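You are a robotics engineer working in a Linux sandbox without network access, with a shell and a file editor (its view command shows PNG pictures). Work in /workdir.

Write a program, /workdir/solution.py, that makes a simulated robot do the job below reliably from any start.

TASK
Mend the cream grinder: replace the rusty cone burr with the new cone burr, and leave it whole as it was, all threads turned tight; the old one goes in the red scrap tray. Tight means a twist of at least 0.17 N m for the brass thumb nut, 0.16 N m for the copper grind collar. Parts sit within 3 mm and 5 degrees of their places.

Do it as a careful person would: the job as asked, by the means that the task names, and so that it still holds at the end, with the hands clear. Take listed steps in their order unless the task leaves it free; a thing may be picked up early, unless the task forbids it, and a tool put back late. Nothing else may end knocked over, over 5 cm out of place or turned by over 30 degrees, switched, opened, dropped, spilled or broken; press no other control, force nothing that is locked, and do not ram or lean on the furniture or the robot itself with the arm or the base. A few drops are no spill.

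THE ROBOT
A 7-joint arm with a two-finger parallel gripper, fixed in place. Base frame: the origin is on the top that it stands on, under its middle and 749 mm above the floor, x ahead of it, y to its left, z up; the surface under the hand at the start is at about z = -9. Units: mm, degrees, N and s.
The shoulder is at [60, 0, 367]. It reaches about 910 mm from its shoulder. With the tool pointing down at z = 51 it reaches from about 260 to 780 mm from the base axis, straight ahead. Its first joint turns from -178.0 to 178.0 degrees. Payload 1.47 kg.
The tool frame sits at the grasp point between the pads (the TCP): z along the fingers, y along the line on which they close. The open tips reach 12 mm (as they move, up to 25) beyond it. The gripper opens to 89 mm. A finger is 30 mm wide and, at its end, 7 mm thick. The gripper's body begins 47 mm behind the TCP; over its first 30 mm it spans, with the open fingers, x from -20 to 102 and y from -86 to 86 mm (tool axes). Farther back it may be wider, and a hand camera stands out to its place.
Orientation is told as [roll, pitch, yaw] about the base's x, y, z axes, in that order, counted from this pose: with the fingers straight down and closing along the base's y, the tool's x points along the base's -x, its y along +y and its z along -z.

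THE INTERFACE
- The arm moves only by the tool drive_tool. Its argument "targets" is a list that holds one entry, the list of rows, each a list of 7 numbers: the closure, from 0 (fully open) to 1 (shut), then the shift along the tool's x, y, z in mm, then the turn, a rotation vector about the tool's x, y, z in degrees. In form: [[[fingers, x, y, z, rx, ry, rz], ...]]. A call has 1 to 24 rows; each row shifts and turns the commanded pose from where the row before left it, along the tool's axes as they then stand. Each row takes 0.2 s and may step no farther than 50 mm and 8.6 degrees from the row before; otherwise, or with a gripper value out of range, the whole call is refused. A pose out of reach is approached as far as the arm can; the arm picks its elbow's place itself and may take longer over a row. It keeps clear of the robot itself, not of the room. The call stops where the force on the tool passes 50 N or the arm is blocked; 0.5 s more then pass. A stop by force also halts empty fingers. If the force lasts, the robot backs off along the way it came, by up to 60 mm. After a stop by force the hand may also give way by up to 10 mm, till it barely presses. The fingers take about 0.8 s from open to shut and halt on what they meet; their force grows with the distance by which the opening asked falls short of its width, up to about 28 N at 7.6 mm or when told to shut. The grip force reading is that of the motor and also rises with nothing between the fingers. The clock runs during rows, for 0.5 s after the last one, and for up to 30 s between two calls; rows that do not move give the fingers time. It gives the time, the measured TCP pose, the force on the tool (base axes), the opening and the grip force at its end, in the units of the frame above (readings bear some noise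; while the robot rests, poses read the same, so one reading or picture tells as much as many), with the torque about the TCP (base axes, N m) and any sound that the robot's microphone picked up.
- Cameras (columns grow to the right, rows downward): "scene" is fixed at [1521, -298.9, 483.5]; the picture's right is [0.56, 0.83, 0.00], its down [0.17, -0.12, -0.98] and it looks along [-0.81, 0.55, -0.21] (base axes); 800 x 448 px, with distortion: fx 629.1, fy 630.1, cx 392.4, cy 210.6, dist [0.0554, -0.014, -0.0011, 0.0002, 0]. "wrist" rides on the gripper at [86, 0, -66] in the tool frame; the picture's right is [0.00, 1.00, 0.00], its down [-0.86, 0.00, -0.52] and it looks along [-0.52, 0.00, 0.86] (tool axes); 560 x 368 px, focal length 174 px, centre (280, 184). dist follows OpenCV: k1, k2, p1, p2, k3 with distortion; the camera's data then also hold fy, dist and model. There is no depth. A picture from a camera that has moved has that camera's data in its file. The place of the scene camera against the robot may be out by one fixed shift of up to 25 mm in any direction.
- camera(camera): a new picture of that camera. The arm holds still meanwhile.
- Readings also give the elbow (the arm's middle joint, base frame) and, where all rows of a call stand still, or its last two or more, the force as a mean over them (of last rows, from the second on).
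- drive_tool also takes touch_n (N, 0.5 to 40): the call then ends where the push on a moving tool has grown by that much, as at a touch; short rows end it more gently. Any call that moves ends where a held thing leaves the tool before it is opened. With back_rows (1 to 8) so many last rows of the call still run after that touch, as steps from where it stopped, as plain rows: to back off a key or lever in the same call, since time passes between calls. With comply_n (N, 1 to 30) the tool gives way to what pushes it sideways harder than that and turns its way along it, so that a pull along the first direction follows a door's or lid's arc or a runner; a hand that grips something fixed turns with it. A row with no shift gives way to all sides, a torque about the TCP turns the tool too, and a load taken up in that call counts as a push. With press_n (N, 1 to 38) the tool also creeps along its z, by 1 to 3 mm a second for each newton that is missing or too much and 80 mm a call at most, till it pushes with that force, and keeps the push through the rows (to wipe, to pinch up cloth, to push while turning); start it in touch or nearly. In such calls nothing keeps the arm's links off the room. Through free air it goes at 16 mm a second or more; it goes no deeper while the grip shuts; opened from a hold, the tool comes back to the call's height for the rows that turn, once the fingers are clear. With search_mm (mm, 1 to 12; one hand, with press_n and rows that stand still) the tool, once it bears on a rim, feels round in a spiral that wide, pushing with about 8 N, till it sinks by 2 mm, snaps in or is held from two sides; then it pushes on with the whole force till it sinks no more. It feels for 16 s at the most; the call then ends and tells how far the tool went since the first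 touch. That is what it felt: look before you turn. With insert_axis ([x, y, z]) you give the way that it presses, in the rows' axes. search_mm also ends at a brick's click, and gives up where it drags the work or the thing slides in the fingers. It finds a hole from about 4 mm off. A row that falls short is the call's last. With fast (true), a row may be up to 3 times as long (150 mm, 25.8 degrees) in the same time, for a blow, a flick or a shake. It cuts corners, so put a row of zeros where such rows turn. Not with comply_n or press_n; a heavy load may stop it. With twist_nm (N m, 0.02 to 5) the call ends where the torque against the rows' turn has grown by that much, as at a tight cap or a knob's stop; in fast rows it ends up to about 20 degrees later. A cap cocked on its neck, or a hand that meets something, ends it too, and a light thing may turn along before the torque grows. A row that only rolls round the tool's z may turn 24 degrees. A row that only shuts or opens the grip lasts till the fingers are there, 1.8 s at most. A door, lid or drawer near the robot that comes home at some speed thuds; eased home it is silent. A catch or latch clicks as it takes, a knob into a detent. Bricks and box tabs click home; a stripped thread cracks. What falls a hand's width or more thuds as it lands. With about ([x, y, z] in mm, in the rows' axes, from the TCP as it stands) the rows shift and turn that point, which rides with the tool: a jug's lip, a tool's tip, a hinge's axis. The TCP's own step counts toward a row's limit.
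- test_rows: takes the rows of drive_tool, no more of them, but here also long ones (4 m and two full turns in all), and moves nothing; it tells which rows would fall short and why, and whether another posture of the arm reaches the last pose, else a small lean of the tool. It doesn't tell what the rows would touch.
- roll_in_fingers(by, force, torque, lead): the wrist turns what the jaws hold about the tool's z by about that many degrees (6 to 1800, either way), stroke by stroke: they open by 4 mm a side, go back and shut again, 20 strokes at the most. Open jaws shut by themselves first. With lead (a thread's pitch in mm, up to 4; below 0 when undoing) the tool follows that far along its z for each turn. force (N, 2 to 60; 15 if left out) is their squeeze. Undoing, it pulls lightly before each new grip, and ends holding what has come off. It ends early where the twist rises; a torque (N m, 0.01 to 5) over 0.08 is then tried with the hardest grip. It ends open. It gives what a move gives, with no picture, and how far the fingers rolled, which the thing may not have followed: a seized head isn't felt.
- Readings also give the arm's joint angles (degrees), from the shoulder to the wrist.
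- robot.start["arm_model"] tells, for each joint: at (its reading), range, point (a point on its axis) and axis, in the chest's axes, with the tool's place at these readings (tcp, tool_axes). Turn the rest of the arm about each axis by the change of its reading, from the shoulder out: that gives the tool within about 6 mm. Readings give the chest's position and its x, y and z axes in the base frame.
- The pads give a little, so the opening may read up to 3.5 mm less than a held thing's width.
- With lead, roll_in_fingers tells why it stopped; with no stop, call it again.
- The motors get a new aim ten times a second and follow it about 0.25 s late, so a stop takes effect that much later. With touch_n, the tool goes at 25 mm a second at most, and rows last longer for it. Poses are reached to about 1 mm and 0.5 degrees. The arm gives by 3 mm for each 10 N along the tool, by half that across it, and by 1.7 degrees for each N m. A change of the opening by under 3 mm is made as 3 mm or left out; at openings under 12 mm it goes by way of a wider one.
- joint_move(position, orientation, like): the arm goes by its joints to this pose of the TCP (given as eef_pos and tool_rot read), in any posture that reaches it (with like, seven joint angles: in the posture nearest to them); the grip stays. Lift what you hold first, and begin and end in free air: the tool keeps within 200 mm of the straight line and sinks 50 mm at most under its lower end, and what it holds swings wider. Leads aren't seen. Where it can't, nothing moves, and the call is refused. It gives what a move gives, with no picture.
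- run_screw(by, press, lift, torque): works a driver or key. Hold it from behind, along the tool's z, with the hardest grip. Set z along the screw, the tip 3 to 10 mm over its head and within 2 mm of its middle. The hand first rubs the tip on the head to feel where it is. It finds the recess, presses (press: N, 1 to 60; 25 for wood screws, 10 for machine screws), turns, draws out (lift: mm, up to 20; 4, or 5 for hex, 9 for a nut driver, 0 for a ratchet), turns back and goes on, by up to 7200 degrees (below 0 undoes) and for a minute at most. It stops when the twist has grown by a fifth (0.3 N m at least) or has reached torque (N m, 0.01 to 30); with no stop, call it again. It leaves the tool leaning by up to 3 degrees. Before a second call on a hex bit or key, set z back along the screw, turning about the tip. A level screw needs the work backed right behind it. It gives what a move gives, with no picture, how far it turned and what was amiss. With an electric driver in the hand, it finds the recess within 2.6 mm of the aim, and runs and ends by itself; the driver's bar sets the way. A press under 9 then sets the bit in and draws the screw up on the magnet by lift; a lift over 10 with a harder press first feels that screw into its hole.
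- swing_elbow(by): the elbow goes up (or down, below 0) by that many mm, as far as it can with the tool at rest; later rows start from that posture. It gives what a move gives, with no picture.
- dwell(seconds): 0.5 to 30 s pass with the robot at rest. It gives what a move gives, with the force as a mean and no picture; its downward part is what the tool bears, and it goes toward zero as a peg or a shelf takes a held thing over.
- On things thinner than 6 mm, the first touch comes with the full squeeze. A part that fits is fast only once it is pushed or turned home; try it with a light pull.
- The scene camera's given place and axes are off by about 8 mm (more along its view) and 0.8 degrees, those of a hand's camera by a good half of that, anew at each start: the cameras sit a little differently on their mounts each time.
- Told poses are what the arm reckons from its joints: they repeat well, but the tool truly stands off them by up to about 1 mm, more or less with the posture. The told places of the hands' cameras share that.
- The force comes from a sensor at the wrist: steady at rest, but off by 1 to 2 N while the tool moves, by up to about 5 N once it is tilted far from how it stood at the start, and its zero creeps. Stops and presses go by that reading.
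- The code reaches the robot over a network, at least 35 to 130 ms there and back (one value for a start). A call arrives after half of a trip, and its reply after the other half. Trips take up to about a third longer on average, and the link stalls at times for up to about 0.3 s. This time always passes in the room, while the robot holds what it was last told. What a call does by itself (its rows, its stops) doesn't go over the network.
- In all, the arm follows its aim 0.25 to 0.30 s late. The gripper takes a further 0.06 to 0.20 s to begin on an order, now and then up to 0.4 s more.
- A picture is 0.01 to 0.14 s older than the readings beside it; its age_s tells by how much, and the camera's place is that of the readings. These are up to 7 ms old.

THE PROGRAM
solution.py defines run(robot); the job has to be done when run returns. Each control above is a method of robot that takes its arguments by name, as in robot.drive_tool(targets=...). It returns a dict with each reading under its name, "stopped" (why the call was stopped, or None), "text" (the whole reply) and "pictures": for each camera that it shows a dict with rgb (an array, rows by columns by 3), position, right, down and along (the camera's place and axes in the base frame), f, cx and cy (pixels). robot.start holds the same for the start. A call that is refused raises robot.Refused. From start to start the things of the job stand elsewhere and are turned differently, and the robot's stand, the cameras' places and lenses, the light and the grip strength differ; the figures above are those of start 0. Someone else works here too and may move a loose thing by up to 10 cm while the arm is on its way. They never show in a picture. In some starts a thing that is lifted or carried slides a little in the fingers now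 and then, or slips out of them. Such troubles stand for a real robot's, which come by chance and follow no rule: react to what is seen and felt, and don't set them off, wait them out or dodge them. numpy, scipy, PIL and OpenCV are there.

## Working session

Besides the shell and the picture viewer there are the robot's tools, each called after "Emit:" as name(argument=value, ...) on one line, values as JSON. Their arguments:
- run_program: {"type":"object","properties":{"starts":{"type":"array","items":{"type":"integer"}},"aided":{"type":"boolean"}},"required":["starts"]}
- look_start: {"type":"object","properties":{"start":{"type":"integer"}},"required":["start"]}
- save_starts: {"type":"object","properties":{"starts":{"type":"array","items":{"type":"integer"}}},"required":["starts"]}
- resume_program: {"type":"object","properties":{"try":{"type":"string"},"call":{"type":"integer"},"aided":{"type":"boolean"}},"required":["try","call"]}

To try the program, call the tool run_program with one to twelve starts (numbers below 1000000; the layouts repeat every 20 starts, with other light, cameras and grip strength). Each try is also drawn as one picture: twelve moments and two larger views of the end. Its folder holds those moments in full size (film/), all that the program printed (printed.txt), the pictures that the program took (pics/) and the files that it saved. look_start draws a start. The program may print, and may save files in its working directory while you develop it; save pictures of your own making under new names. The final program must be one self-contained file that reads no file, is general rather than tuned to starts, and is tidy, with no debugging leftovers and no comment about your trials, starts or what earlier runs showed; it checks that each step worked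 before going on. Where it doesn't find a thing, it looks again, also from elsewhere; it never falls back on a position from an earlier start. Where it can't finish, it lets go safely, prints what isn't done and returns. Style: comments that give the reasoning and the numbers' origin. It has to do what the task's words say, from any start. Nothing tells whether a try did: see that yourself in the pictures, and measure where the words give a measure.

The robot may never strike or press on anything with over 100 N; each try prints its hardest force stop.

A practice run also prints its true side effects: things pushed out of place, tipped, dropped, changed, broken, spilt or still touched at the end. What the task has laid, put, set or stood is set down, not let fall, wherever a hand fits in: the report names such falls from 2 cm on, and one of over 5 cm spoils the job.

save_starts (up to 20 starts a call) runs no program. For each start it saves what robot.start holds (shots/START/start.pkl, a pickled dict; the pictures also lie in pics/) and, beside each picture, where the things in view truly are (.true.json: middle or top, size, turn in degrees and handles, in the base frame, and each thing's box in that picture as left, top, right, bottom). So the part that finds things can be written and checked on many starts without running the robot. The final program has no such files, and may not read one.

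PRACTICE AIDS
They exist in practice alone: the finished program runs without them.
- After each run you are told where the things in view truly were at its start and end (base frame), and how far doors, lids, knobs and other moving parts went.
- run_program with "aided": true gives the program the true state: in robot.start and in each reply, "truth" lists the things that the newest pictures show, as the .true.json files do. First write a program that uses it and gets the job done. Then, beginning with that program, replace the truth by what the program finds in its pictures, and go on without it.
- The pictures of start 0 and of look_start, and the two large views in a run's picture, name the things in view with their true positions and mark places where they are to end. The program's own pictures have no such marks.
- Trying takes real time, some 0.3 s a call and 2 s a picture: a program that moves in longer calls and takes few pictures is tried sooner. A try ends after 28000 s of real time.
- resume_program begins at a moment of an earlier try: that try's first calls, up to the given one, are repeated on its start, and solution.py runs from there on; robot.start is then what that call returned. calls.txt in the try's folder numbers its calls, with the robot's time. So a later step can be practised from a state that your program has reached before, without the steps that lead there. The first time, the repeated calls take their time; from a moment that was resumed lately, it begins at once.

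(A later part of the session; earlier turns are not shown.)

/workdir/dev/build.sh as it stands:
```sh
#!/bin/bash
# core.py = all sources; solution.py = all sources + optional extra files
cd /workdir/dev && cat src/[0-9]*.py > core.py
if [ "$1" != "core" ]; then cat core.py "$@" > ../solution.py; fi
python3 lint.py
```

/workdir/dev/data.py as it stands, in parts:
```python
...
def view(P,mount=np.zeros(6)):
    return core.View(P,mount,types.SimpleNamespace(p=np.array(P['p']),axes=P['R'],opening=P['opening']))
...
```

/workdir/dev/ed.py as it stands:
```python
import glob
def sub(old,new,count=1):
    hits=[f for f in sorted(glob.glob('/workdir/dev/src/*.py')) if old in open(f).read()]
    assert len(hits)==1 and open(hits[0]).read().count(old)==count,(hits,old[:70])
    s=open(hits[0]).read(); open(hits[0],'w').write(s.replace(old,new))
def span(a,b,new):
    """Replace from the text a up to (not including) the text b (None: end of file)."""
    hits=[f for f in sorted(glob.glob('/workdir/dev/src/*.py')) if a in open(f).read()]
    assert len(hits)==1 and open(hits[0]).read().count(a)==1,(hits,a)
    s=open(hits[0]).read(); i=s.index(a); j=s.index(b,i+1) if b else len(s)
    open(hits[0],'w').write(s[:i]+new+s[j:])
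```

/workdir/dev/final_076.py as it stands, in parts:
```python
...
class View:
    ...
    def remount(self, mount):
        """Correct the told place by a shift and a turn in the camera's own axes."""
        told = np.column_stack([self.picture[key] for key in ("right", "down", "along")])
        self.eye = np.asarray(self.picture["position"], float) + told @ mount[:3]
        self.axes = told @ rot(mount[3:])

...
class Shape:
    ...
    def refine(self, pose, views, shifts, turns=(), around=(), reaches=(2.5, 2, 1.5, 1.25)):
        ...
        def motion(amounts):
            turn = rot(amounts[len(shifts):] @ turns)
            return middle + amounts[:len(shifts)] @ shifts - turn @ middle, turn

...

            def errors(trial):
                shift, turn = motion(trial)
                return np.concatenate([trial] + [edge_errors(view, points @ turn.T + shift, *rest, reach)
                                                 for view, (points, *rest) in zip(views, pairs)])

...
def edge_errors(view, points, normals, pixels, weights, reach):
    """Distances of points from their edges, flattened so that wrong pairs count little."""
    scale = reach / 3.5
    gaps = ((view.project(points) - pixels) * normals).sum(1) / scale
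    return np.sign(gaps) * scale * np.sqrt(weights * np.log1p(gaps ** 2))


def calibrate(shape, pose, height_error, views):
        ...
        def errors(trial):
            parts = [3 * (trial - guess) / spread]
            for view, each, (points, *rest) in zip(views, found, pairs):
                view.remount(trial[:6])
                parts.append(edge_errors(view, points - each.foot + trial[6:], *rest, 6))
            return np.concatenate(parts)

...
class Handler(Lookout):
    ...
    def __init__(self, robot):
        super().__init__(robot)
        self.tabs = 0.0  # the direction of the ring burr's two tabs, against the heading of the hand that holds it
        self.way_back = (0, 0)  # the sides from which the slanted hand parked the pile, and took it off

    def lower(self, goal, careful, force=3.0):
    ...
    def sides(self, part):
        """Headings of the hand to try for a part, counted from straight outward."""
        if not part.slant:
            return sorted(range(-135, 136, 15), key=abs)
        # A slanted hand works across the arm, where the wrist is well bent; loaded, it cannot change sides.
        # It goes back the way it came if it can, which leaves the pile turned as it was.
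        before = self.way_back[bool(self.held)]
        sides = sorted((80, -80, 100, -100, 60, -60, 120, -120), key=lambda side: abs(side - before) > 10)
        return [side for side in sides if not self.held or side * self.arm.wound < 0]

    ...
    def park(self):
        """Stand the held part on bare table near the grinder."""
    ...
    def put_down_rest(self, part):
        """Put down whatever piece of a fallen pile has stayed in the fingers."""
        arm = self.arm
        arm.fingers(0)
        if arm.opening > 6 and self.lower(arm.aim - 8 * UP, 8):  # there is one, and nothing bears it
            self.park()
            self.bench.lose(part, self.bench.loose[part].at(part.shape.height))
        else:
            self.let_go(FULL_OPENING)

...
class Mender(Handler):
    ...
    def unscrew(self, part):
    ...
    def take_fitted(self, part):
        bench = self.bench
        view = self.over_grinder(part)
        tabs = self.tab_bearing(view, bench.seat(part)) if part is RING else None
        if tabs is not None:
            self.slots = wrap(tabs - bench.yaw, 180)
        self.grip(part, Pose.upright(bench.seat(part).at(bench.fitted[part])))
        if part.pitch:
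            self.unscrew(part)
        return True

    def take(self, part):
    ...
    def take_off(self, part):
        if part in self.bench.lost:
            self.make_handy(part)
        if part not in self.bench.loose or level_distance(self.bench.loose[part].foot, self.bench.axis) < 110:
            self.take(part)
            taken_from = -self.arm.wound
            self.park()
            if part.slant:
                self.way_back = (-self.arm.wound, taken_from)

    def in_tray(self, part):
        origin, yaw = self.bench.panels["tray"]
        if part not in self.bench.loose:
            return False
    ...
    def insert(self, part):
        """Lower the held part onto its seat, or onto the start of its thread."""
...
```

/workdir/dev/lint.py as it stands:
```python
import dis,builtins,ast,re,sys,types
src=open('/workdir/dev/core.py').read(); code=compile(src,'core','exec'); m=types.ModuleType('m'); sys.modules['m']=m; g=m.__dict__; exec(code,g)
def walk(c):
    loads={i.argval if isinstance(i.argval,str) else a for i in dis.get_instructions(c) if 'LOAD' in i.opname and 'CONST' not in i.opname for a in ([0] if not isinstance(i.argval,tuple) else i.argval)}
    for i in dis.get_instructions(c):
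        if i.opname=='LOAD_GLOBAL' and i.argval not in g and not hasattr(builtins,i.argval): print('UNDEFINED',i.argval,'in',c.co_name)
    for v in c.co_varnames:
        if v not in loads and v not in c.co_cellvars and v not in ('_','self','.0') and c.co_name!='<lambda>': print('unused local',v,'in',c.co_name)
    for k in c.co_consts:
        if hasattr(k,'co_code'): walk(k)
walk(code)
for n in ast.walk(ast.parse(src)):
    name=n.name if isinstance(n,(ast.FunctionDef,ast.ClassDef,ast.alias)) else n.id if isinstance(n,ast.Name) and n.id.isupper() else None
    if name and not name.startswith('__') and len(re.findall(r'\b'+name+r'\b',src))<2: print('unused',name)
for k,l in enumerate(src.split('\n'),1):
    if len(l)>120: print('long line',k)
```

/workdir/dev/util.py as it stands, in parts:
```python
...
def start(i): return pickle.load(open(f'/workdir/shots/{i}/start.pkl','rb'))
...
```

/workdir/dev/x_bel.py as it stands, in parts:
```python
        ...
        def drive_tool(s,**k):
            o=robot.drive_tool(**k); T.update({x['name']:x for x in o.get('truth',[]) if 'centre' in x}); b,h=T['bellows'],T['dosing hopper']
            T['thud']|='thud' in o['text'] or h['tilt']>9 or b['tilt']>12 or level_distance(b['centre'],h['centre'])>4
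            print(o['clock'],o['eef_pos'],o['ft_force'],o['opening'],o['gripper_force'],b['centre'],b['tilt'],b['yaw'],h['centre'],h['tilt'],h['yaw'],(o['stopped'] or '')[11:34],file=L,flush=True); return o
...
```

View /workdir/runs/077_start142/film.png

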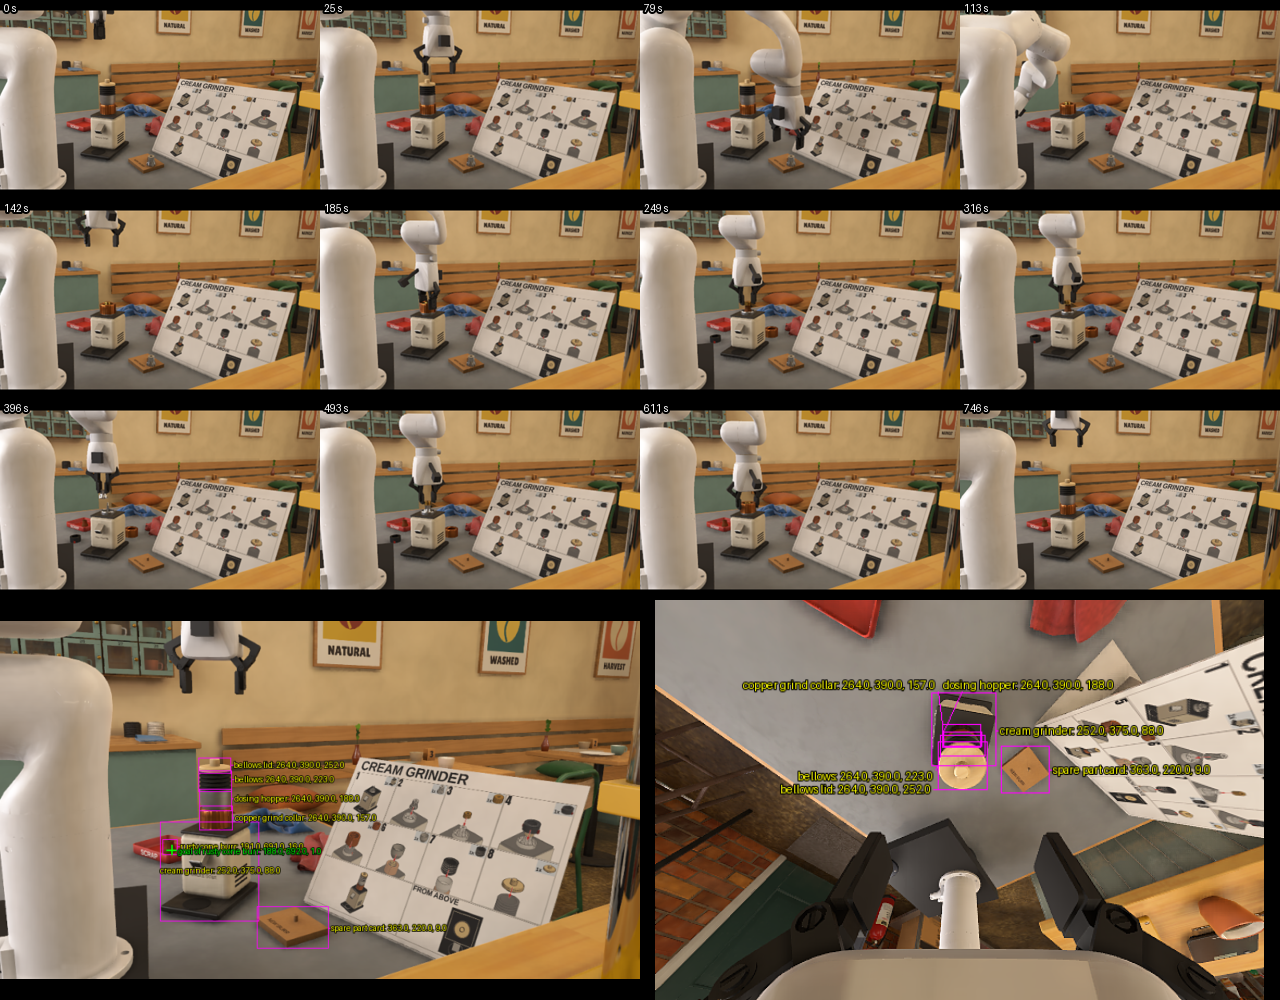

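```bash
cd /workdir; for s in 138 153 137; do echo == $s; tail -62 runs/077_start$s/calls.txt | awk '{printf "%s:%s:%s ", $1,$2,substr($4,1,3)}'; echo; done; cat dev/trace.py | head -80
```

```text
== 138
360:722.4:dri 361:724.2:dri 362:729.7:dri 363:731.9:dri 364:735.2:dri 365:737.0:dri 366:743.2:dri 367:745.0:dri 368:748.3:dri 369:750.2:dri 370:758.2:dri 371:759.8:dri 372:762.2:dri 373:764.0:dri 374:765.0:dri 375:766.1:dri 376:767.1:dri 377:768.1:dri 378:769.9:dri 379:771.3:dri 380:771.4:cam 381:774.0:dri 382:777.0:joi 383:777.1:tes 384:779.7:dri 385:779.8:cam 386:784.5:dri 387:785.9:dri 388:787.7:dri 389:789.0:dri 390:789.1:cam 391:789.5:tes 392:794.9:dri 393:796.9:dri 394:797.0:cam 395:799.3:dri 396:800.9:dri 397:803.9:dri 398:804.1:cam 399:805.7:dri 400:806.5:dri 401:808.2:dri 402:808.3:cam 403:810.3:dri 404:812.3:dri 405:812.4:cam 406:815.6:dri 407:818.2:joi 408:818.3:tes 409:820.3:dri 410:820.4:cam 411:820.7:tes 412:824.5:dri 413:824.6:cam 414:824.8:tes 415:828.6:dri 416:828.7:cam 417:829.0:tes 418:832.8:dri 419:832.9:cam 420:836.8:tes 421:839.8:dri 
== 153
307:630.2:dri 308:633.5:dri 309:635.3:dri 310:643.5:dri 311:645.2:dri 312:648.4:dri 313:650.2:dri 314:659.6:dri 315:661.3:dri 316:664.5:dri 317:666.3:dri 318:672.5:dri 319:674.6:dri 320:677.8:dri 321:680.1:dri 322:681.1:dri 323:682.7:dri 324:684.7:dri 325:686.6:dri 326:687.6:dri 327:688.6:dri 328:689.6:dri 329:690.6:dri 330:691.7:dri 331:693.5:dri 332:694.9:dri 333:695.0:cam 334:698.0:dri 335:700.9:joi 336:701.0:tes 337:703.2:dri 338:703.3:cam 339:708.0:dri 340:709.5:dri 341:711.5:dri 342:712.8:dri 343:712.9:cam 344:713.4:tes 345:718.2:dri 346:718.3:cam 347:720.5:dri 348:722.2:dri 349:725.9:dri 350:727.7:dri 351:729.8:dri 352:729.9:cam 353:732.6:dri 354:735.2:joi 355:735.3:tes 356:737.5:dri 357:737.6:cam 358:737.9:tes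 359:741.7:dri 360:741.9:cam 361:742.1:tes 362:746.0:dri 363:746.1:cam 364:746.4:tes 365:750.2:dri 366:750.3:cam 367:754.0:tes 368:757.4:dri 
== 137
326:671.1:dri 327:678.1:dri 328:679.6:dri 329:681.5:dri 330:684.7:dri 331:686.6:dri 332:694.5:dri 333:696.7:dri 334:700.0:dri 335:702.0:dri 336:711.5:dri 337:713.4:dri 338:716.6:dri 339:718.5:dri 340:725.1:dri 341:727.0:dri 342:728.9:dri 343:729.7:dri 344:731.6:dri 345:732.6:dri 346:733.7:dri 347:734.8:dri 348:735.8:dri 349:736.9:dri 350:738.8:dri 351:740.2:dri 352:740.4:cam 353:743.1:dri 354:746.3:joi 355:746.4:tes 356:748.9:dri 357:749.0:cam 358:753.8:dri 359:755.2:dri 360:757.3:dri 361:758.6:dri 362:758.7:cam 363:759.2:tes 364:763.6:dri 365:763.8:cam 366:766.0:dri 367:767.4:dri 368:771.3:dri 369:773.2:dri 370:775.2:dri 371:775.4:cam 372:778.4:dri 373:781.0:joi 374:781.1:tes 375:783.2:dri 376:783.3:cam 377:783.6:tes 378:787.5:dri 379:787.6:cam 380:787.9:tes 381:791.8:dri 382:791.9:cam 383:792.2:tes 384:796.1:dri 385:796.2:cam 386:800.1:tes 387:803.2:dri 


# ======== development harness (not part of the final program) ========
import pickle as _pk, time as _time, inspect as _insp, functools as _ft, traceback as _tb
_L = open('log.txt', 'w'); _S = dict(depth=0, n=0, calls=0, truth={}, job=None)
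def _f(x):
    if isinstance(x, Part): return x.name.split()[-1] if x not in (NEW, RUSTY, RING, PILE) else 'pile' if x is PILE else x.name.split()[0]
    if isinstance(x, Pose): return f'P({_f(x.foot)} t{x.tilt:.1f}@{bearing(x.axis):.0f})'
    if isinstance(x, View): return f"V{x.picture.get('n', 0)}"
    if isinstance(x, Shape): return 'S'
    if isinstance(x, np.ndarray):
        if x.shape == (3, 3): h, l = heading_and_lean(x); return f'H({h:.1f} l{l[0]:.1f},{l[1]:.1f})'
        return '[' + ' '.join(f'{v:.1f}' for v in x) + ']' if x.ndim == 1 and len(x) < 9 else f'A{x.shape}'
    if isinstance(x, (float, np.floating)): return f'{x:.2f}'
    if isinstance(x, (list, tuple)): return '(' + ', '.join(_f(v) for v in x[:4]) + (f' ..{len(x)}' if len(x) > 4 else '') + ')'
    if callable(x): return getattr(x, '__name__', 'fn')
    return str(x)
def log(*a): print(' ' * _S['depth'] + ' '.join(_f(x) for x in a), file=_L, flush=True)
def _wrap(cls, name, quiet):
    fn = getattr(cls, name)
    @_ft.wraps(fn)
    def w(self, *a, **k):
        if isinstance(self, Lookout): _S['job'] = self
        if not quiet: log('>' + name, *a)
        _S['depth'] += 1; t = _time.process_time()
        try: r = fn(self, *a, **k)
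        except Exception as e:
            _S['depth'] -= 1
            if not getattr(e, 'logged', 0): log('!!' + name, repr(e)); e.logged = 1
            raise
        _S['depth'] -= 1; t = _time.process_time() - t
        if name in ('sight_held', 'shut_on'): log('=' + name, self.in_hand, r, self.arm.squeeze)
        elif name == 'sight_grinder': log('=' + name, r, self.bench.axis, self.bench.yaw)
        elif name == 'sits_right': log('=sits_right', r)
        elif name == 'survey': log('=survey', self.mount, self.bench.axis, self.bench.yaw, *[(k, *v) for k, v in self.bench.panels.items()])
        elif quiet: log('=' + name, *a[:quiet - 1], '->', r, f'{t:.0f}s' if t > 2 else '')
        return r
    setattr(cls, name, w)
for _c in (Lookout, Handler, Mender):
    for _n, _v in list(vars(_c).items()):
        if _insp.isfunction(_v) and _n not in ('__init__', 'look', 'hull', 'planner', 'check_hold', 'travel', 'grip_point', 'placings', 'grasps', 'slot_heading', 'heading_for', 'held_pose', 'shifts', 'plan_shift', 'is_handy', 'take_fitted', 'look_at', 'look_round', 'persist', 'mend', 'hover', 'take', 'lower', 'let_go', 'lift_clear', 'allow_for_slide', 'follow', 'sides', 'grips', 'sides_for', 'peer_under', 'layings', 'roomy_spots', 'holds_askew'):
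            _wrap(_c, _n, {'fit_upright': 1, 'resting_places': 2, 'spot_lid': 1, 'tab_bearing': 1, 'plan_shift': 1, 'sight_held': 1, 'sight_grinder': 1, 'shut_on': 1, 'comes_away': 1, 'sits_right': 2, 'in_tray': 1}.get(_n, 0))
_wrap(Bench, 'find_panel', 2)
class _Proxy:
    def __init__(s, r): s.r = r; s.start = r.start; s.Refused = r.Refused; s.note(r.start); _pk.dump(r.start, open('start.pkl', 'wb'))
    def note(s, o):
        for t in o.get('truth', []):
            if 'centre' in t: _S['truth'][t['name']] = t
    def __getattr__(s, name):
        def call(**k):
            o = getattr(s.r, name)(**k); s.note(o); _S['calls'] += 1; j = _S['job']
            if name == 'camera':
                P = o['pictures'][k['camera']]; _S['n'] += 1; P['n'] = _S['n']
                tag = [f.function for f in _insp.stack()[1:] if f.function not in ('w', 'look', 'call', 'look_at', 'look_round', 'peer_under', '<listcomp>', '<genexpr>')][0]
                b = j.bench
                _pk.dump(dict(P, p=j.arm.p, R=j.arm.axes, opening=j.arm.opening, truth=dict(_S['truth']), mount=j.mount, held=j.held and j.held.name, in_hand=j.held and (j.in_hand.foot, j.in_hand.axis),
                              bench=b and dict(axis=b.axis, yaw=b.yaw, grey=b.grey, fitted={x.name: v for x, v in b.fitted.items()}, lost={x.name: v for x, v in b.lost.items()}, loose={x.name: (v.foot, v.axis) for x, v in b.loose.items()}, panels=dict(b.panels))), open(f"p{_S['n']:03d}_{tag}.pkl", 'wb'))
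                log(f"#{_S['calls']} pic {_S['n']} {tag}")
            elif name == 'test_rows':
                if o['text'].startswith('would') or _S['calls'] < 25: log(f"#{_S['calls']} test", o['text'][:120])
            elif 'eef_pos' in o:
                R = Rotation.from_euler('xyz', o['tool_rot'], degrees=True).as_matrix() @ FINGERS_DOWN; rows = np.array(k.get('targets', [[[0] * 7]])[0], float)
                st = (o['stopped'] or '').replace('stopped in ', '').split(';')[0].replace('the force on the tool changed by as much as was asked', 'touch').replace('the torque grew by the amount asked', 'twist')
                extra = [l for l in o['text'].split('\n') if any(w in l for w in ('sound', 'hear', 'click', 'crack', 'thud', 'first touch', 'short'))]
                t = j and j.held and _S['truth'].get((j.held.pieces or [j.held])[0].name)
                log(f"#{_S['calls']} t{o['clock']:.0f} {len(rows)}r d{_f(rows[:, 1:4].sum(0))} rz{rows[:, 6].sum():.0f}", *[f'{a}={_f(v)}' for a, v in k.items() if a not in ('targets', 'like', 'position', 'orientation')], '|', np.array(o['eef_pos']), R,
                    'F', np.array(o.get('mean force', o['ft_force'])), f"T{o['torque'][2]:.2f} o{o['opening']:.1f}", st, *extra, f"true{t['centre']} tilt{t['tilt']}" if t else '', f"yaw{t['yaw']:.0f}" if t and j.held.pitch else '', 'q' + str([int(v) for v in o['joint angles']]) if abs(o['joint angles'][2]) > 50 or j and j.held is PILE and len(rows) > 8 and not k.get('touch_n') or 'short' in st else '')
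            return o
        return call
_run = run
def run(robot):
    try: _run(_Proxy(robot))
    except Exception: log(_tb.format_exc()); raise
```

```bash
cd /workdir; cat > solution.py <<'E'
def run(robot):
    def true():
        o = robot.camera(camera="scene")
        return [(t['centre'], t.get('yaw'), t.get('tilt')) for t in o.get('truth', []) if 'collar' in t['name']]
    def go(rz, c=1):
        return robot.drive_tool(targets=[[[c, 0, 0, 0, 0, 0, rz], [c, 0, 0, 0, 0, 0, 0], [c, 0, 0, 0, 0, 0, 0]]])
    idle = robot.start['torque'][2]
    print('opening', robot.start['opening'], 'idle', idle, true())
    go(0); o = go(0)
    print('shut', o['opening'], round(o['torque'][2] - idle, 3))
    seen = []
    for k in range(14):
        o = go(0.7); seen.append(round(o['torque'][2] - idle, 3))
        if seen[-1] > 0.18: break
    print('tightening', seen, true())
    seen = []
    for k in range(24):
        o = go(-1.0); seen.append(round(o['torque'][2] - idle, 3))
    print('undoing', seen, true())
E
```

```text
(no output)
```

Emit:
resume_program(try="077_start138", call=378, aided=true)

```text
start 138: the program ran to its end; ended at 803 s after 30 calls; force stops 0; side effects: burr collar is still touched; picture: runs/078_start138/film.png
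truly, at the start (base frame, mm): cream grinder middle [504.0, 108.0, 91.0], turned 1.0 degrees; new cone burr middle [720.0, 249.0, 27.0], turned -97.0 degrees; dosing hopper middle [504.0, 127.0, 190.0], turned 1.0 degrees; bellows middle [504.0, 127.0, 226.0], turned 1.0 degrees; bellows lid middle [504.0, 127.0, 254.0], turned 1.0 degrees; copper grind collar middle [504.0, 127.0, 160.0], turned 1.0 degrees; red scrap tray top [292.0, 321.0, 4.0], turned 19.0 degrees
truly, at the end (base frame, mm): cream grinder middle [504.0, 108.0, 91.0], turned 1.0 degrees; new cone burr middle [504.0, 126.0, 157.0], turned 24.0 degrees; ring burr middle [504.0, 127.0, 155.0], turned 1.0 degrees; dosing hopper middle [668.0, 69.0, 22.0], turned 11.0 degrees; bellows middle [668.0, 69.0, 58.0], turned 11.0 degrees; bellows lid middle [668.0, 69.0, 86.0], turned 11.0 degrees; brass thumb nut middle [504.0, 127.0, 178.0], turned 37.0 degrees; copper grind collar middle [504.0, 127.0, 160.0], turned 16.0 degrees; rusty cone burr middle [292.0, 319.0, 19.0], turned 38.0 degrees; red scrap tray top [292.0, 321.0, 4.0], turned 19.0 degrees; spare part card middle [737.0, 209.0, 12.0], turned -2.0 degrees; red scrap tray middle [292.0, 321.0, 12.0], turned 19.0 degrees; red t-shirt middle [548.0, 508.0, 21.0], its own corners (two of the hem, then the upper outer ends) [[563.0, 455.0, 3.0], [543.0, 513.0, 1.0], [615.0, 530.0, 1.0], [427.0, 485.0, 1.0]], the middle of its top edge [521.0, 559.0, 1.0], 22% lying open
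opening 83.2 idle -0.03 [([504.0, 127.0, 160.0], -7.0, 0)]
shut 58.8 0.0
tightening [0.27] [([504.0, 127.0, 160.0], -7.0, 0)]
undoing [-0.22, -0.27, -0.23, -0.23, -0.24, -0.2, -0.19, -0.19, -0.15, -0.16, -0.12, -0.16, -0.11, -0.14, -0.11, -0.1, -0.08, -0.08, -0.08, -0.04, -0.06, -0.02, -0.04, -0.04] [([504.0, 127.0, 160.0], 16.0, 0)]
```

Emit:
resume_program(try="077_start153", call=331, aided=true)

```text
start 153: the program ran to its end; ended at 728 s after 30 calls; force stops 0; side effects: burr collar is still touched; picture: runs/079_start153/film.png
truly, at the start (base frame, mm): cream grinder middle [487.0, -168.0, 82.0], turned -143.0 degrees; new cone burr middle [311.0, -298.0, 18.0], turned 145.0 degrees; dosing hopper middle [498.0, -183.0, 182.0], turned -143.0 degrees; bellows middle [498.0, -183.0, 217.0], turned -143.0 degrees; bellows lid middle [498.0, -183.0, 246.0], turned -143.0 degrees; copper grind collar middle [498.0, -183.0, 151.0], turned -143.0 degrees; red scrap tray top [681.0, -8.0, -5.0], turned -130.0 degrees; grinder leaflet middle [258.0, -529.0, 124.0], turned -159.0 degrees
truly, at the end (base frame, mm): cream grinder middle [487.0, -168.0, 82.0], turned -143.0 degrees; new cone burr middle [498.0, -184.0, 148.0], turned -179.0 degrees; ring burr middle [498.0, -184.0, 146.0], turned -143.0 degrees; dosing hopper middle [403.0, 28.0, 14.0], turned -116.0 degrees; bellows middle [403.0, 28.0, 49.0], turned -116.0 degrees; bellows lid middle [403.0, 28.0, 78.0], turned -116.0 degrees; brass thumb nut middle [498.0, -184.0, 170.0], turned -83.0 degrees; copper grind collar middle [498.0, -184.0, 151.0], turned -140.0 degrees; rusty cone burr middle [680.0, -8.0, 10.0], turned -120.0 degrees; red scrap tray top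 [681.0, -8.0, -5.0], turned -130.0 degrees; red t-shirt middle [628.0, -381.0, 13.0], its own corners (two of the hem, then the upper outer ends) [[582.0, -351.0, -6.0], [635.0, -382.0, -7.0], [592.0, -442.0, -8.0], [703.0, -284.0, -7.0]], the middle of its top edge [682.0, -402.0, -7.0], 22% lying open; red scrap tray middle [681.0, -8.0, 4.0], turned -130.0 degrees; spare part card middle [264.0, -298.0, 3.0], turned -152.0 degrees; grinder leaflet middle [258.0, -529.0, 124.0], turned -159.0 degrees; blue napkin middle [911.0, -208.0, 8.0], its own corners [[931.0, -87.0, -8.0], [844.0, -123.0, -8.0], [953.0, -302.0, -8.0], [964.0, -157.0, 16.0]], 25% lying open
opening 83.2 idle -0.01 [([498.0, -184.0, 151.0], -163.0, 0)]
shut 58.8 -0.02
tightening [0.24] [([498.0, -184.0, 151.0], -163.0, 0)]
undoing [0.02, -0.29, -0.28, -0.27, -0.24, -0.24, -0.21, -0.23, -0.2, -0.2, -0.17, -0.18, -0.16, -0.15, -0.15, -0.12, -0.11, -0.08, -0.1, -0.07, -0.07, -0.05, -0.06, -0.02] [([498.0, -184.0, 151.0], -140.0, 0)]
```

Emit:
resume_program(try="077_start137", call=350, aided=true)

```text
start 137: the program ran to its end; ended at 774 s after 30 calls; force stops 0; side effects: burr collar is still touched; picture: runs/080_start137/film.png
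truly, at the start (base frame, mm): cream grinder middle [508.0, -201.0, 82.0], turned -102.0 degrees; new cone burr middle [692.0, -400.0, 18.0], turned -71.0 degrees; dosing hopper middle [527.0, -205.0, 182.0], turned -102.0 degrees; bellows middle [527.0, -205.0, 217.0], turned -102.0 degrees; bellows lid middle [527.0, -205.0, 246.0], turned -102.0 degrees; copper grind collar middle [527.0, -205.0, 151.0], turned -102.0 degrees; red scrap tray top [483.0, 38.0, -5.0], turned -76.0 degrees
truly, at the end (base frame, mm): cream grinder middle [508.0, -201.0, 82.0], turned -102.0 degrees; new cone burr middle [527.0, -206.0, 148.0], turned 59.0 degrees; ring burr middle [527.0, -206.0, 146.0], turned -102.0 degrees; dosing hopper middle [494.0, -365.0, 14.0], turned -98.0 degrees; bellows middle [494.0, -365.0, 49.0], turned -98.0 degrees; bellows lid middle [494.0, -365.0, 78.0], turned -98.0 degrees; brass thumb nut middle [527.0, -205.0, 170.0], turned -41.0 degrees; copper grind collar middle [527.0, -205.0, 152.0], turned -32.0 degrees; rusty cone burr middle [485.0, 36.0, 10.0], turned -72.0 degrees; red scrap tray top [483.0, 38.0, -5.0], turned -76.0 degrees; red scrap tray middle [483.0, 38.0, 4.0], turned -76.0 degrees; spare part card middle [717.0, -371.0, 3.0], turned -56.0 degrees; red t-shirt middle [799.0, -4.0, 13.0], its own corners (two of the hem, then the upper outer ends) [[770.0, -51.0, -6.0], [799.0, 3.0, -7.0], [861.0, -37.0, -8.0], [699.0, 68.0, -7.0]], the middle of its top edge [818.0, 50.0, -7.0], 22% lying open; grinder leaflet middle [927.0, -302.0, 124.0], turned -55.0 degrees
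opening 83.2 idle -0.01 [([527.0, -205.0, 151.0], -56.0, 0)]
shut 58.7 -0.03
tightening [0.23] [([527.0, -205.0, 151.0], -56.0, 0)]
undoing [-0.23, -0.27, -0.23, -0.25, -0.21, -0.22, -0.22, -0.18, -0.19, -0.17, -0.16, -0.15, -0.14, -0.13, -0.11, -0.11, -0.09, -0.08, -0.06, -0.06, -0.05, -0.03, -0.03, 0.0] [([527.0, -205.0, 152.0], -32.0, 0)]
```

```bash
cd /workdir; cp solution.py dev/probe_twist.py; cp dev/final_076.py solution.py
```

```text
(no output)
```

```bash
cd /workdir/dev; python3 - <<'E'
from ed import *
sub("""        self.way_back = (0, 0)  # the sides from which the slanted hand parked the pile, and took it off
""", """        self.taken_from = self.parked_from = 0.0  # the sides from which the slanted hand took and parked the pile
""")
sub("""        before = self.way_back[bool(self.held)]
""", """        before = self.taken_from if self.held else self.parked_from
""")
sub("""        if part.pitch:
            self.unscrew(part)
        return True
""", """        if part.slant:
            self.taken_from = -self.arm.wound
        if part.pitch:
            self.unscrew(part)
        return True
""")
sub("""            taken_from = -self.arm.wound
            self.park()
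            if part.slant:
                self.way_back = (-self.arm.wound, taken_from)
""", """            self.park()
            if part.slant:
                self.parked_from = -self.arm.wound
""")
sub("""            def errors(trial):
                shift, turn = motion(trial)
                return np.concatenate([trial] + [edge_errors(view, points @ turn.T + shift, *rest, reach)
""", """            def errors(guess):
                shift, turn = motion(guess)
                return np.concatenate([guess] + [edge_errors(view, points @ turn.T + shift, *rest, reach)
""")
sub("""        def errors(trial):
            parts = [3 * (trial - guess) / spread]
""", """        def errors(values):
            parts = [3 * (values - guess) / spread]
""")
sub("""                view.remount(trial[:6])
                parts.append(edge_errors(view, points - each.foot + trial[6:], *rest, 6))
""", """                view.remount(values[:6])
                parts.append(edge_errors(view, points - each.foot + values[6:], *rest, 6))
""")
E
./build.sh; diff final_076.py ../solution.py; python3 -c "import sys; sys.path.insert(0,'/workdir'); import solution"; rm -rf /workdir/__pycache__
```

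```text
unused numpy
730,732c730,732
<             def errors(trial):
<                 shift, turn = motion(trial)
<                 return np.concatenate([trial] + [edge_errors(view, points @ turn.T + shift, *rest, reach)
---
>             def errors(guess):
>                 shift, turn = motion(guess)
>                 return np.concatenate([guess] + [edge_errors(view, points @ turn.T + shift, *rest, reach)
771,772c771,772
<         def errors(trial):
<             parts = [3 * (trial - guess) / spread]
---
>         def errors(values):
>             parts = [3 * (values - guess) / spread]
774,775c774,775
<                 view.remount(trial[:6])
<                 parts.append(edge_errors(view, points - each.foot + trial[6:], *rest, 6))
---
>                 view.remount(values[:6])
>                 parts.append(edge_errors(view, points - each.foot + values[6:], *rest, 6))
1508c1508
<         self.way_back = (0, 0)  # the sides from which the slanted hand parked the pile, and took it off
---
>         self.taken_from = self.parked_from = 0.0  # the sides from which the slanted hand took and parked the pile
1576c1576
<         before = self.way_back[bool(self.held)]
---
>         before = self.taken_from if self.held else self.parked_from
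1893a1894,1895
>         if part.slant:
>             self.taken_from = -self.arm.wound
1915d1916
<             taken_from = -self.arm.wound
1918c1919
<                 self.way_back = (-self.arm.wound, taken_from)
---
>                 self.parked_from = -self.arm.wound
```

Emit:
run_program(starts=[142,200,201,202,203,204,205,206,207,208,209], aided=false)

```text
start 142: the program ran to its end; ended at 875 s after 428 calls; force stops 0; side effects: none; picture: runs/081_start142/film.png
truly, at the start (base frame, mm): cream grinder middle [252.0, 375.0, 88.0], turned -37.0 degrees; new cone burr middle [372.0, 189.0, 24.0], turned 11.0 degrees; dosing hopper middle [264.0, 390.0, 188.0], turned -37.0 degrees; bellows middle [264.0, 390.0, 223.0], turned -37.0 degrees; bellows lid middle [264.0, 390.0, 252.0], turned -37.0 degrees; copper grind collar middle [264.0, 390.0, 157.0], turned -37.0 degrees; red scrap tray top [188.0, 692.0, 1.0], turned -55.0 degrees
truly, at the end (base frame, mm): cream grinder middle [252.0, 375.0, 88.0], turned -37.0 degrees; dosing hopper middle [264.0, 390.0, 188.0], turned -37.0 degrees; bellows middle [264.0, 390.0, 223.0], turned -37.0 degrees; bellows lid middle [264.0, 390.0, 252.0], turned -37.0 degrees; copper grind collar middle [264.0, 391.0, 157.0], turned 8.0 degrees; rusty cone burr middle [188.0, 693.0, 16.0], turned -20.0 degrees; red scrap tray top [188.0, 692.0, 1.0], turned -55.0 degrees; spare part card middle [363.0, 220.0, 9.0], turned -74.0 degrees
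Trying again: there is no clear way to set the hopper with its bellows and lid down.
Trying again: the brass thumb nut slipped out of the fingers.
The grinder is mended.

start 200: the program ran to its end; ended at 2967 s after 1137 calls; force stops 0; side effects: none; picture: runs/081_start200/film.png
truly, at the start (base frame, mm): cream grinder middle [425.0, 297.0, 85.0], turned 13.0 degrees; new cone burr middle [512.0, 444.0, 6.0], turned -77.0 degrees; dosing hopper middle [421.0, 316.0, 185.0], turned 13.0 degrees; bellows middle [421.0, 316.0, 220.0], turned 13.0 degrees; bellows lid middle [421.0, 316.0, 249.0], turned 13.0 degrees; copper grind collar middle [421.0, 316.0, 154.0], turned 13.0 degrees; red scrap tray top [134.0, 395.0, -2.0], turned 29.0 degrees
truly, at the end (base frame, mm): cream grinder middle [425.0, 297.0, 85.0], turned 13.0 degrees; new cone burr middle [250.0, 273.0, 6.0], turned -41.0 degrees; ring burr middle [376.0, 474.0, 5.0], turned 57.0 degrees; dosing hopper middle [591.0, 313.0, 17.0], turned 22.0 degrees; bellows middle [591.0, 313.0, 52.0], turned 22.0 degrees; bellows lid middle [591.0, 313.0, 81.0], turned 23.0 degrees; brass thumb nut middle [351.0, 149.0, 1.0], turned -65.0 degrees; copper grind collar middle [248.0, 275.0, 11.0], turned -75.0 degrees; rusty cone burr middle [136.0, 394.0, 13.0], turned 57.0 degrees; red scrap tray top [134.0, 395.0, -2.0], turned 29.0 degrees; spare part card middle [604.0, 428.0, 6.0], turned 7.0 degrees
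Trying again: there is no clear way to set the new cone burr down.
Trying again: the fingers missed the new cone burr.
Trying again: the new cone burr is nowhere to be seen.
Trying again: the new cone burr is nowhere to be seen.
Giving up: the new cone burr is nowhere to be seen.
Not done: fit the new cone burr; fit the brass thumb nut; fit the ring burr; fit the copper grind collar; fit the hopper with its bellows and lid; see that the rusty cone burr is still in the tray.

start 201: the program ran to its end; ended at 860 s after 413 calls; force stops 0; side effects: none; picture: runs/081_start201/film.png
truly, at the start (base frame, mm): cream grinder middle [428.0, 367.0, 90.0], turned 14.0 degrees; new cone burr middle [686.0, 389.0, 11.0], turned -103.0 degrees; dosing hopper middle [423.0, 386.0, 189.0], turned 14.0 degrees; bellows middle [423.0, 386.0, 225.0], turned 14.0 degrees; bellows lid middle [423.0, 386.0, 253.0], turned 14.0 degrees; copper grind collar middle [423.0, 386.0, 159.0], turned 14.0 degrees; red scrap tray top [189.0, 397.0, 3.0], turned 32.0 degrees; red scrap tray middle [189.0, 397.0, 11.0], turned 32.0 degrees
truly, at the end (base frame, mm): cream grinder middle [428.0, 367.0, 90.0], turned 14.0 degrees; dosing hopper middle [423.0, 386.0, 189.0], turned 15.0 degrees; bellows middle [423.0, 386.0, 225.0], turned 15.0 degrees; bellows lid middle [423.0, 386.0, 253.0], turned 15.0 degrees; copper grind collar middle [423.0, 386.0, 159.0], turned 60.0 degrees; rusty cone burr middle [187.0, 398.0, 18.0], turned 41.0 degrees; red scrap tray top [189.0, 397.0, 3.0], turned 32.0 degrees; spare part card middle [604.0, 425.0, 11.0], turned -22.0 degrees
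The grinder is mended.

start 202: the program ran to its end; ended at 788 s after 386 calls; force stops 0; side effects: none; picture: runs/081_start202/film.png
truly, at the start (base frame, mm): cream grinder middle [582.0, 5.0, 86.0], turned 8.0 degrees; new cone burr middle [798.0, -42.0, 22.0], turned 56.0 degrees; dosing hopper middle [579.0, 23.0, 186.0], turned 8.0 degrees; bellows middle [579.0, 23.0, 221.0], turned 8.0 degrees; bellows lid middle [579.0, 23.0, 250.0], turned 8.0 degrees; copper grind collar middle [579.0, 23.0, 155.0], turned 8.0 degrees; red scrap tray top [313.0, 183.0, -1.0], turned -10.0 degrees; red scrap tray middle [313.0, 183.0, 8.0], turned -10.0 degrees
truly, at the end (base frame, mm): cream grinder middle [582.0, 5.0, 86.0], turned 8.0 degrees; dosing hopper middle [580.0, 23.0, 186.0], turned 8.0 degrees; bellows middle [580.0, 23.0, 221.0], turned 8.0 degrees; bellows lid middle [580.0, 23.0, 250.0], turned 8.0 degrees; copper grind collar middle [579.0, 23.0, 155.0], turned 53.0 degrees; rusty cone burr middle [314.0, 184.0, 14.0], turned 42.0 degrees; red scrap tray top [313.0, 183.0, -1.0], turned -10.0 degrees; spare part card middle [770.0, -26.0, 7.0], turned -29.0 degrees
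The grinder is mended.

start 203: the program ran to its end; ended at 818 s after 387 calls; force stops 0; side effects: none; picture: runs/081_start203/film.png
truly, at the start (base frame, mm): cream grinder middle [392.0, 446.0, 87.0], turned 22.0 degrees; new cone burr middle [562.0, 369.0, 23.0], turned 63.0 degrees; dosing hopper middle [385.0, 464.0, 187.0], turned 22.0 degrees; bellows middle [385.0, 464.0, 222.0], turned 22.0 degrees; bellows lid middle [385.0, 464.0, 251.0], turned 22.0 degrees; copper grind collar middle [385.0, 464.0, 156.0], turned 22.0 degrees; red scrap tray top [158.0, 438.0, 0.0], turned 13.0 degrees
truly, at the end (base frame, mm): cream grinder middle [392.0, 446.0, 87.0], turned 22.0 degrees; dosing hopper middle [386.0, 464.0, 187.0], turned 21.0 degrees; bellows middle [385.0, 464.0, 222.0], turned 21.0 degrees; bellows lid middle [385.0, 464.0, 251.0], turned 21.0 degrees; copper grind collar middle [385.0, 464.0, 156.0], turned 71.0 degrees; rusty cone burr middle [159.0, 441.0, 15.0], turned 45.0 degrees; red scrap tray top [158.0, 438.0, 0.0], turned 13.0 degrees; red t-shirt middle [344.0, 668.0, 18.0], its own corners (two of the hem, then the upper outer ends) [[369.0, 618.0, -1.0], [338.0, 672.0, -2.0], [404.0, 703.0, -3.0], [230.0, 620.0, -3.0]], the middle of its top edge [307.0, 712.0, -2.0], 22% lying open
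The grinder is mended.

start 204: the program ran to its end; ended at 3329 s after 1116 calls; force stops 1, the hardest at 115 N; side effects: burr lid on the floor; picture: runs/081_start204/film.png
truly, at the start (base frame, mm): cream grinder middle [483.0, 195.0, 82.0], turned -38.0 degrees; new cone burr middle [710.0, 272.0, 18.0], turned -136.0 degrees; dosing hopper middle [495.0, 210.0, 182.0], turned -38.0 degrees; bellows middle [495.0, 210.0, 217.0], turned -38.0 degrees; bellows lid middle [495.0, 210.0, 246.0], turned -38.0 degrees; copper grind collar middle [495.0, 210.0, 151.0], turned -38.0 degrees; red scrap tray top [271.0, 275.0, -5.0], turned -10.0 degrees
truly, at the end (base frame, mm): cream grinder middle [504.0, 172.0, 82.0], turned -49.0 degrees; ring burr middle [518.0, 184.0, 146.0], turned -48.0 degrees; dosing hopper middle [458.0, 47.0, 18.0], turned 102.0 degrees; bellows middle [473.0, 384.0, 20.0], turned 56.0 degrees; brass thumb nut middle [518.0, 184.0, 169.0], turned 13.0 degrees; copper grind collar middle [518.0, 184.0, 151.0], turned -7.0 degrees; rusty cone burr middle [269.0, 274.0, 10.0], turned -14.0 degrees; red scrap tray top [271.0, 275.0, -5.0], turned -10.0 degrees; spare part card middle [718.0, 230.0, 3.0], turned -10.0 degrees
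Trying again: the hopper with its bellows and lid slipped out of the fingers.
Trying again: the hopper with its bellows and lid is nowhere to be seen.
Trying again: the hopper with its bellows and lid is nowhere to be seen.
Going on piece by piece: the hopper with its bellows and lid is nowhere to be seen.
Trying again: the bellows lid is nowhere to be seen.
Trying again: the bellows lid is nowhere to be seen.
Trying again: the bellows lid is nowhere to be seen.
Giving up: the bellows lid is nowhere to be seen.
Not done: find the bellows lid; find the bellows; find the dosing hopper; fit the dosing hopper; fit the bellows; fit the bellows lid; see that the rusty cone burr is still in the tray.

start 205: the program ran to its end; ended at 3101 s after 1196 calls; force stops 1, the hardest at 62 N; side effects: burr hopper on the floor; burr bellows on the floor; burr lid on the floor; picture: runs/081_start205/film.png
truly, at the start (base frame, mm): cream grinder middle [382.0, 213.0, 86.0], turned -103.0 degrees; new cone burr middle [249.0, 64.0, 22.0], turned 178.0 degrees; dosing hopper middle [400.0, 209.0, 186.0], turned -103.0 degrees; bellows middle [400.0, 209.0, 222.0], turned -103.0 degrees; bellows lid middle [400.0, 209.0, 250.0], turned -103.0 degrees; copper grind collar middle [400.0, 209.0, 155.0], turned -103.0 degrees; red scrap tray top [650.0, 99.0, -1.0], turned 154.0 degrees
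truly, at the end (base frame, mm): cream grinder middle [477.0, 549.0, 48.0], turned 68.0 degrees; bellows middle [109.0, -2625.0, -716.0], turned -93.0 degrees; rusty cone burr middle [649.0, 99.0, 14.0], turned -124.0 degrees; red scrap tray top [650.0, 100.0, -1.0], turned 154.0 degrees
Trying again: the hopper with its bellows and lid does not sit right.
Trying again: the hopper with its bellows and lid is nowhere to be seen.
Trying again: the hopper with its bellows and lid is nowhere to be seen.
Going on piece by piece: the hopper with its bellows and lid is nowhere to be seen.
Trying again: the hand met something on its way.
Trying again: the bellows lid is nowhere to be seen.
Trying again: the bellows lid is nowhere to be seen.
Giving up: the bellows lid is nowhere to be seen.
Not done: find the bellows lid; find the bellows; find the dosing hopper; fit the dosing hopper; fit the bellows; fit the bellows lid; see that the rusty cone burr is still in the tray.

start 206: the program ran to its end; ended at 760 s after 361 calls; force stops 0; side effects: none; picture: runs/081_start206/film.png
truly, at the start (base frame, mm): cream grinder middle [400.0, 240.0, 87.0], turned -144.0 degrees; new cone burr middle [412.0, -67.0, 23.0], turned 130.0 degrees; dosing hopper middle [411.0, 224.0, 187.0], turned -144.0 degrees; bellows middle [411.0, 224.0, 222.0], turned -144.0 degrees; bellows lid middle [411.0, 224.0, 251.0], turned -144.0 degrees; copper grind collar middle [411.0, 224.0, 156.0], turned -144.0 degrees; red scrap tray top [619.0, 344.0, 0.0], turned -128.0 degrees
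truly, at the end (base frame, mm): cream grinder middle [400.0, 240.0, 87.0], turned -144.0 degrees; dosing hopper middle [411.0, 225.0, 187.0], turned -144.0 degrees; bellows middle [410.0, 225.0, 222.0], turned -144.0 degrees; bellows lid middle [410.0, 225.0, 251.0], turned -144.0 degrees; copper grind collar middle [411.0, 224.0, 156.0], turned -100.0 degrees
truly, parts that move: brown cake box right side turns from 90 (shut) to 0 (open) degrees: 0 at the start, 0 to 0 on the way, 0 at the end; brown cake box front wall turns from 90 (shut) to 0 (open) degrees: -0 at the start, -0 to -0 on the way, -0 at the end; brown cake box right front ear turns from 90 (shut) to 0 (open) degrees: -0 at the start, -0 to -0 on the way, -0 at the end; brown cake box wall top turns from 90 (shut) to 0 (open) degrees: -0 at the start, -0 to -0 on the way, -0 at the end; brown cake box inner wall turns from 90 (shut) to 0 (open) degrees: 0 at the start, 0 to 0 on the way, 0 at the end
The grinder is mended.

start 207: the program ran to its end; ended at 895 s after 433 calls; force stops 0; side effects: none; picture: runs/081_start207/film.png
truly, at the start (base frame, mm): cream grinder middle [561.0, 200.0, 86.0], turned -42.0 degrees; new cone burr middle [802.0, 180.0, 22.0], turned -147.0 degrees; dosing hopper middle [574.0, 214.0, 186.0], turned -42.0 degrees; bellows middle [574.0, 214.0, 221.0], turned -42.0 degrees; bellows lid middle [574.0, 214.0, 250.0], turned -42.0 degrees; copper grind collar middle [574.0, 214.0, 155.0], turned -42.0 degrees; red scrap tray top [340.0, 355.0, -1.0], turned 1.0 degrees; red scrap tray middle [340.0, 355.0, 8.0], turned 1.0 degrees
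truly, at the end (base frame, mm): cream grinder middle [561.0, 200.0, 86.0], turned -42.0 degrees; dosing hopper middle [575.0, 214.0, 186.0], turned -42.0 degrees; bellows middle [575.0, 214.0, 221.0], turned -42.0 degrees; bellows lid middle [575.0, 214.0, 250.0], turned -42.0 degrees; copper grind collar middle [574.0, 214.0, 155.0], turned -1.0 degrees; rusty cone burr middle [339.0, 358.0, 14.0], turned -15.0 degrees; red scrap tray top [340.0, 355.0, -1.0], turned 1.0 degrees; spare part card middle [767.0, 219.0, 7.0], turned -12.0 degrees
Trying again: the new cone burr slipped out of the fingers.
Trying again: the new cone burr slipped out of the fingers.
The grinder is mended.

start 208: the program ran to its end; ended at 787 s after 396 calls; force stops 0; side effects: none; picture: runs/081_start208/film.png
truly, at the start (base frame, mm): cream grinder middle [584.0, -44.0, 88.0], turned -45.0 degrees; new cone burr middle [806.0, -161.0, 17.0], turned -106.0 degrees; dosing hopper middle [597.0, -31.0, 187.0], turned -45.0 degrees; bellows middle [597.0, -31.0, 223.0], turned -45.0 degrees; bellows lid middle [597.0, -31.0, 251.0], turned -45.0 degrees; copper grind collar middle [597.0, -31.0, 157.0], turned -45.0 degrees; red scrap tray top [433.0, 145.0, 1.0], turned -35.0 degrees; red scrap tray middle [433.0, 145.0, 9.0], turned -35.0 degrees
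truly, at the end (base frame, mm): cream grinder middle [584.0, -44.0, 88.0], turned -45.0 degrees; dosing hopper middle [598.0, -30.0, 187.0], turned -46.0 degrees; bellows middle [598.0, -30.0, 223.0], turned -46.0 degrees; bellows lid middle [598.0, -30.0, 251.0], turned -46.0 degrees; copper grind collar middle [597.0, -31.0, 157.0], turned 31.0 degrees; rusty cone burr middle [435.0, 144.0, 16.0], turned -21.0 degrees; red scrap tray top [433.0, 145.0, 1.0], turned -35.0 degrees; spare part card middle [769.0, -103.0, 9.0], turned -43.0 degrees
The grinder is mended.

start 209: the program ran to its end; ended at 1013 s after 450 calls; force stops 0; side effects: none; picture: runs/081_start209/film.png
truly, at the start (base frame, mm): cream grinder middle [513.0, 208.0, 82.0], turned -25.0 degrees; new cone burr middle [736.0, 237.0, 18.0], turned 73.0 degrees; dosing hopper middle [521.0, 225.0, 182.0], turned -25.0 degrees; bellows middle [521.0, 225.0, 217.0], turned -25.0 degrees; bellows lid middle [521.0, 225.0, 246.0], turned -25.0 degrees; copper grind collar middle [521.0, 225.0, 151.0], turned -25.0 degrees; red scrap tray top [328.0, 311.0, -5.0], turned -2.0 degrees
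truly, at the end (base frame, mm): cream grinder middle [513.0, 208.0, 82.0], turned -25.0 degrees; dosing hopper middle [521.0, 224.0, 182.0], turned -25.0 degrees; bellows middle [521.0, 224.0, 217.0], turned -25.0 degrees; bellows lid middle [521.0, 224.0, 246.0], turned -25.0 degrees; copper grind collar middle [521.0, 225.0, 151.0], turned 25.0 degrees; rusty cone burr middle [329.0, 311.0, 10.0], turned -3.0 degrees; red scrap tray top [328.0, 311.0, -5.0], turned -2.0 degrees; red scrap tray middle [328.0, 311.0, 4.0], turned -2.0 degrees
Trying again: the copper grind collar slipped out of the fingers.
The grinder is mended.
```

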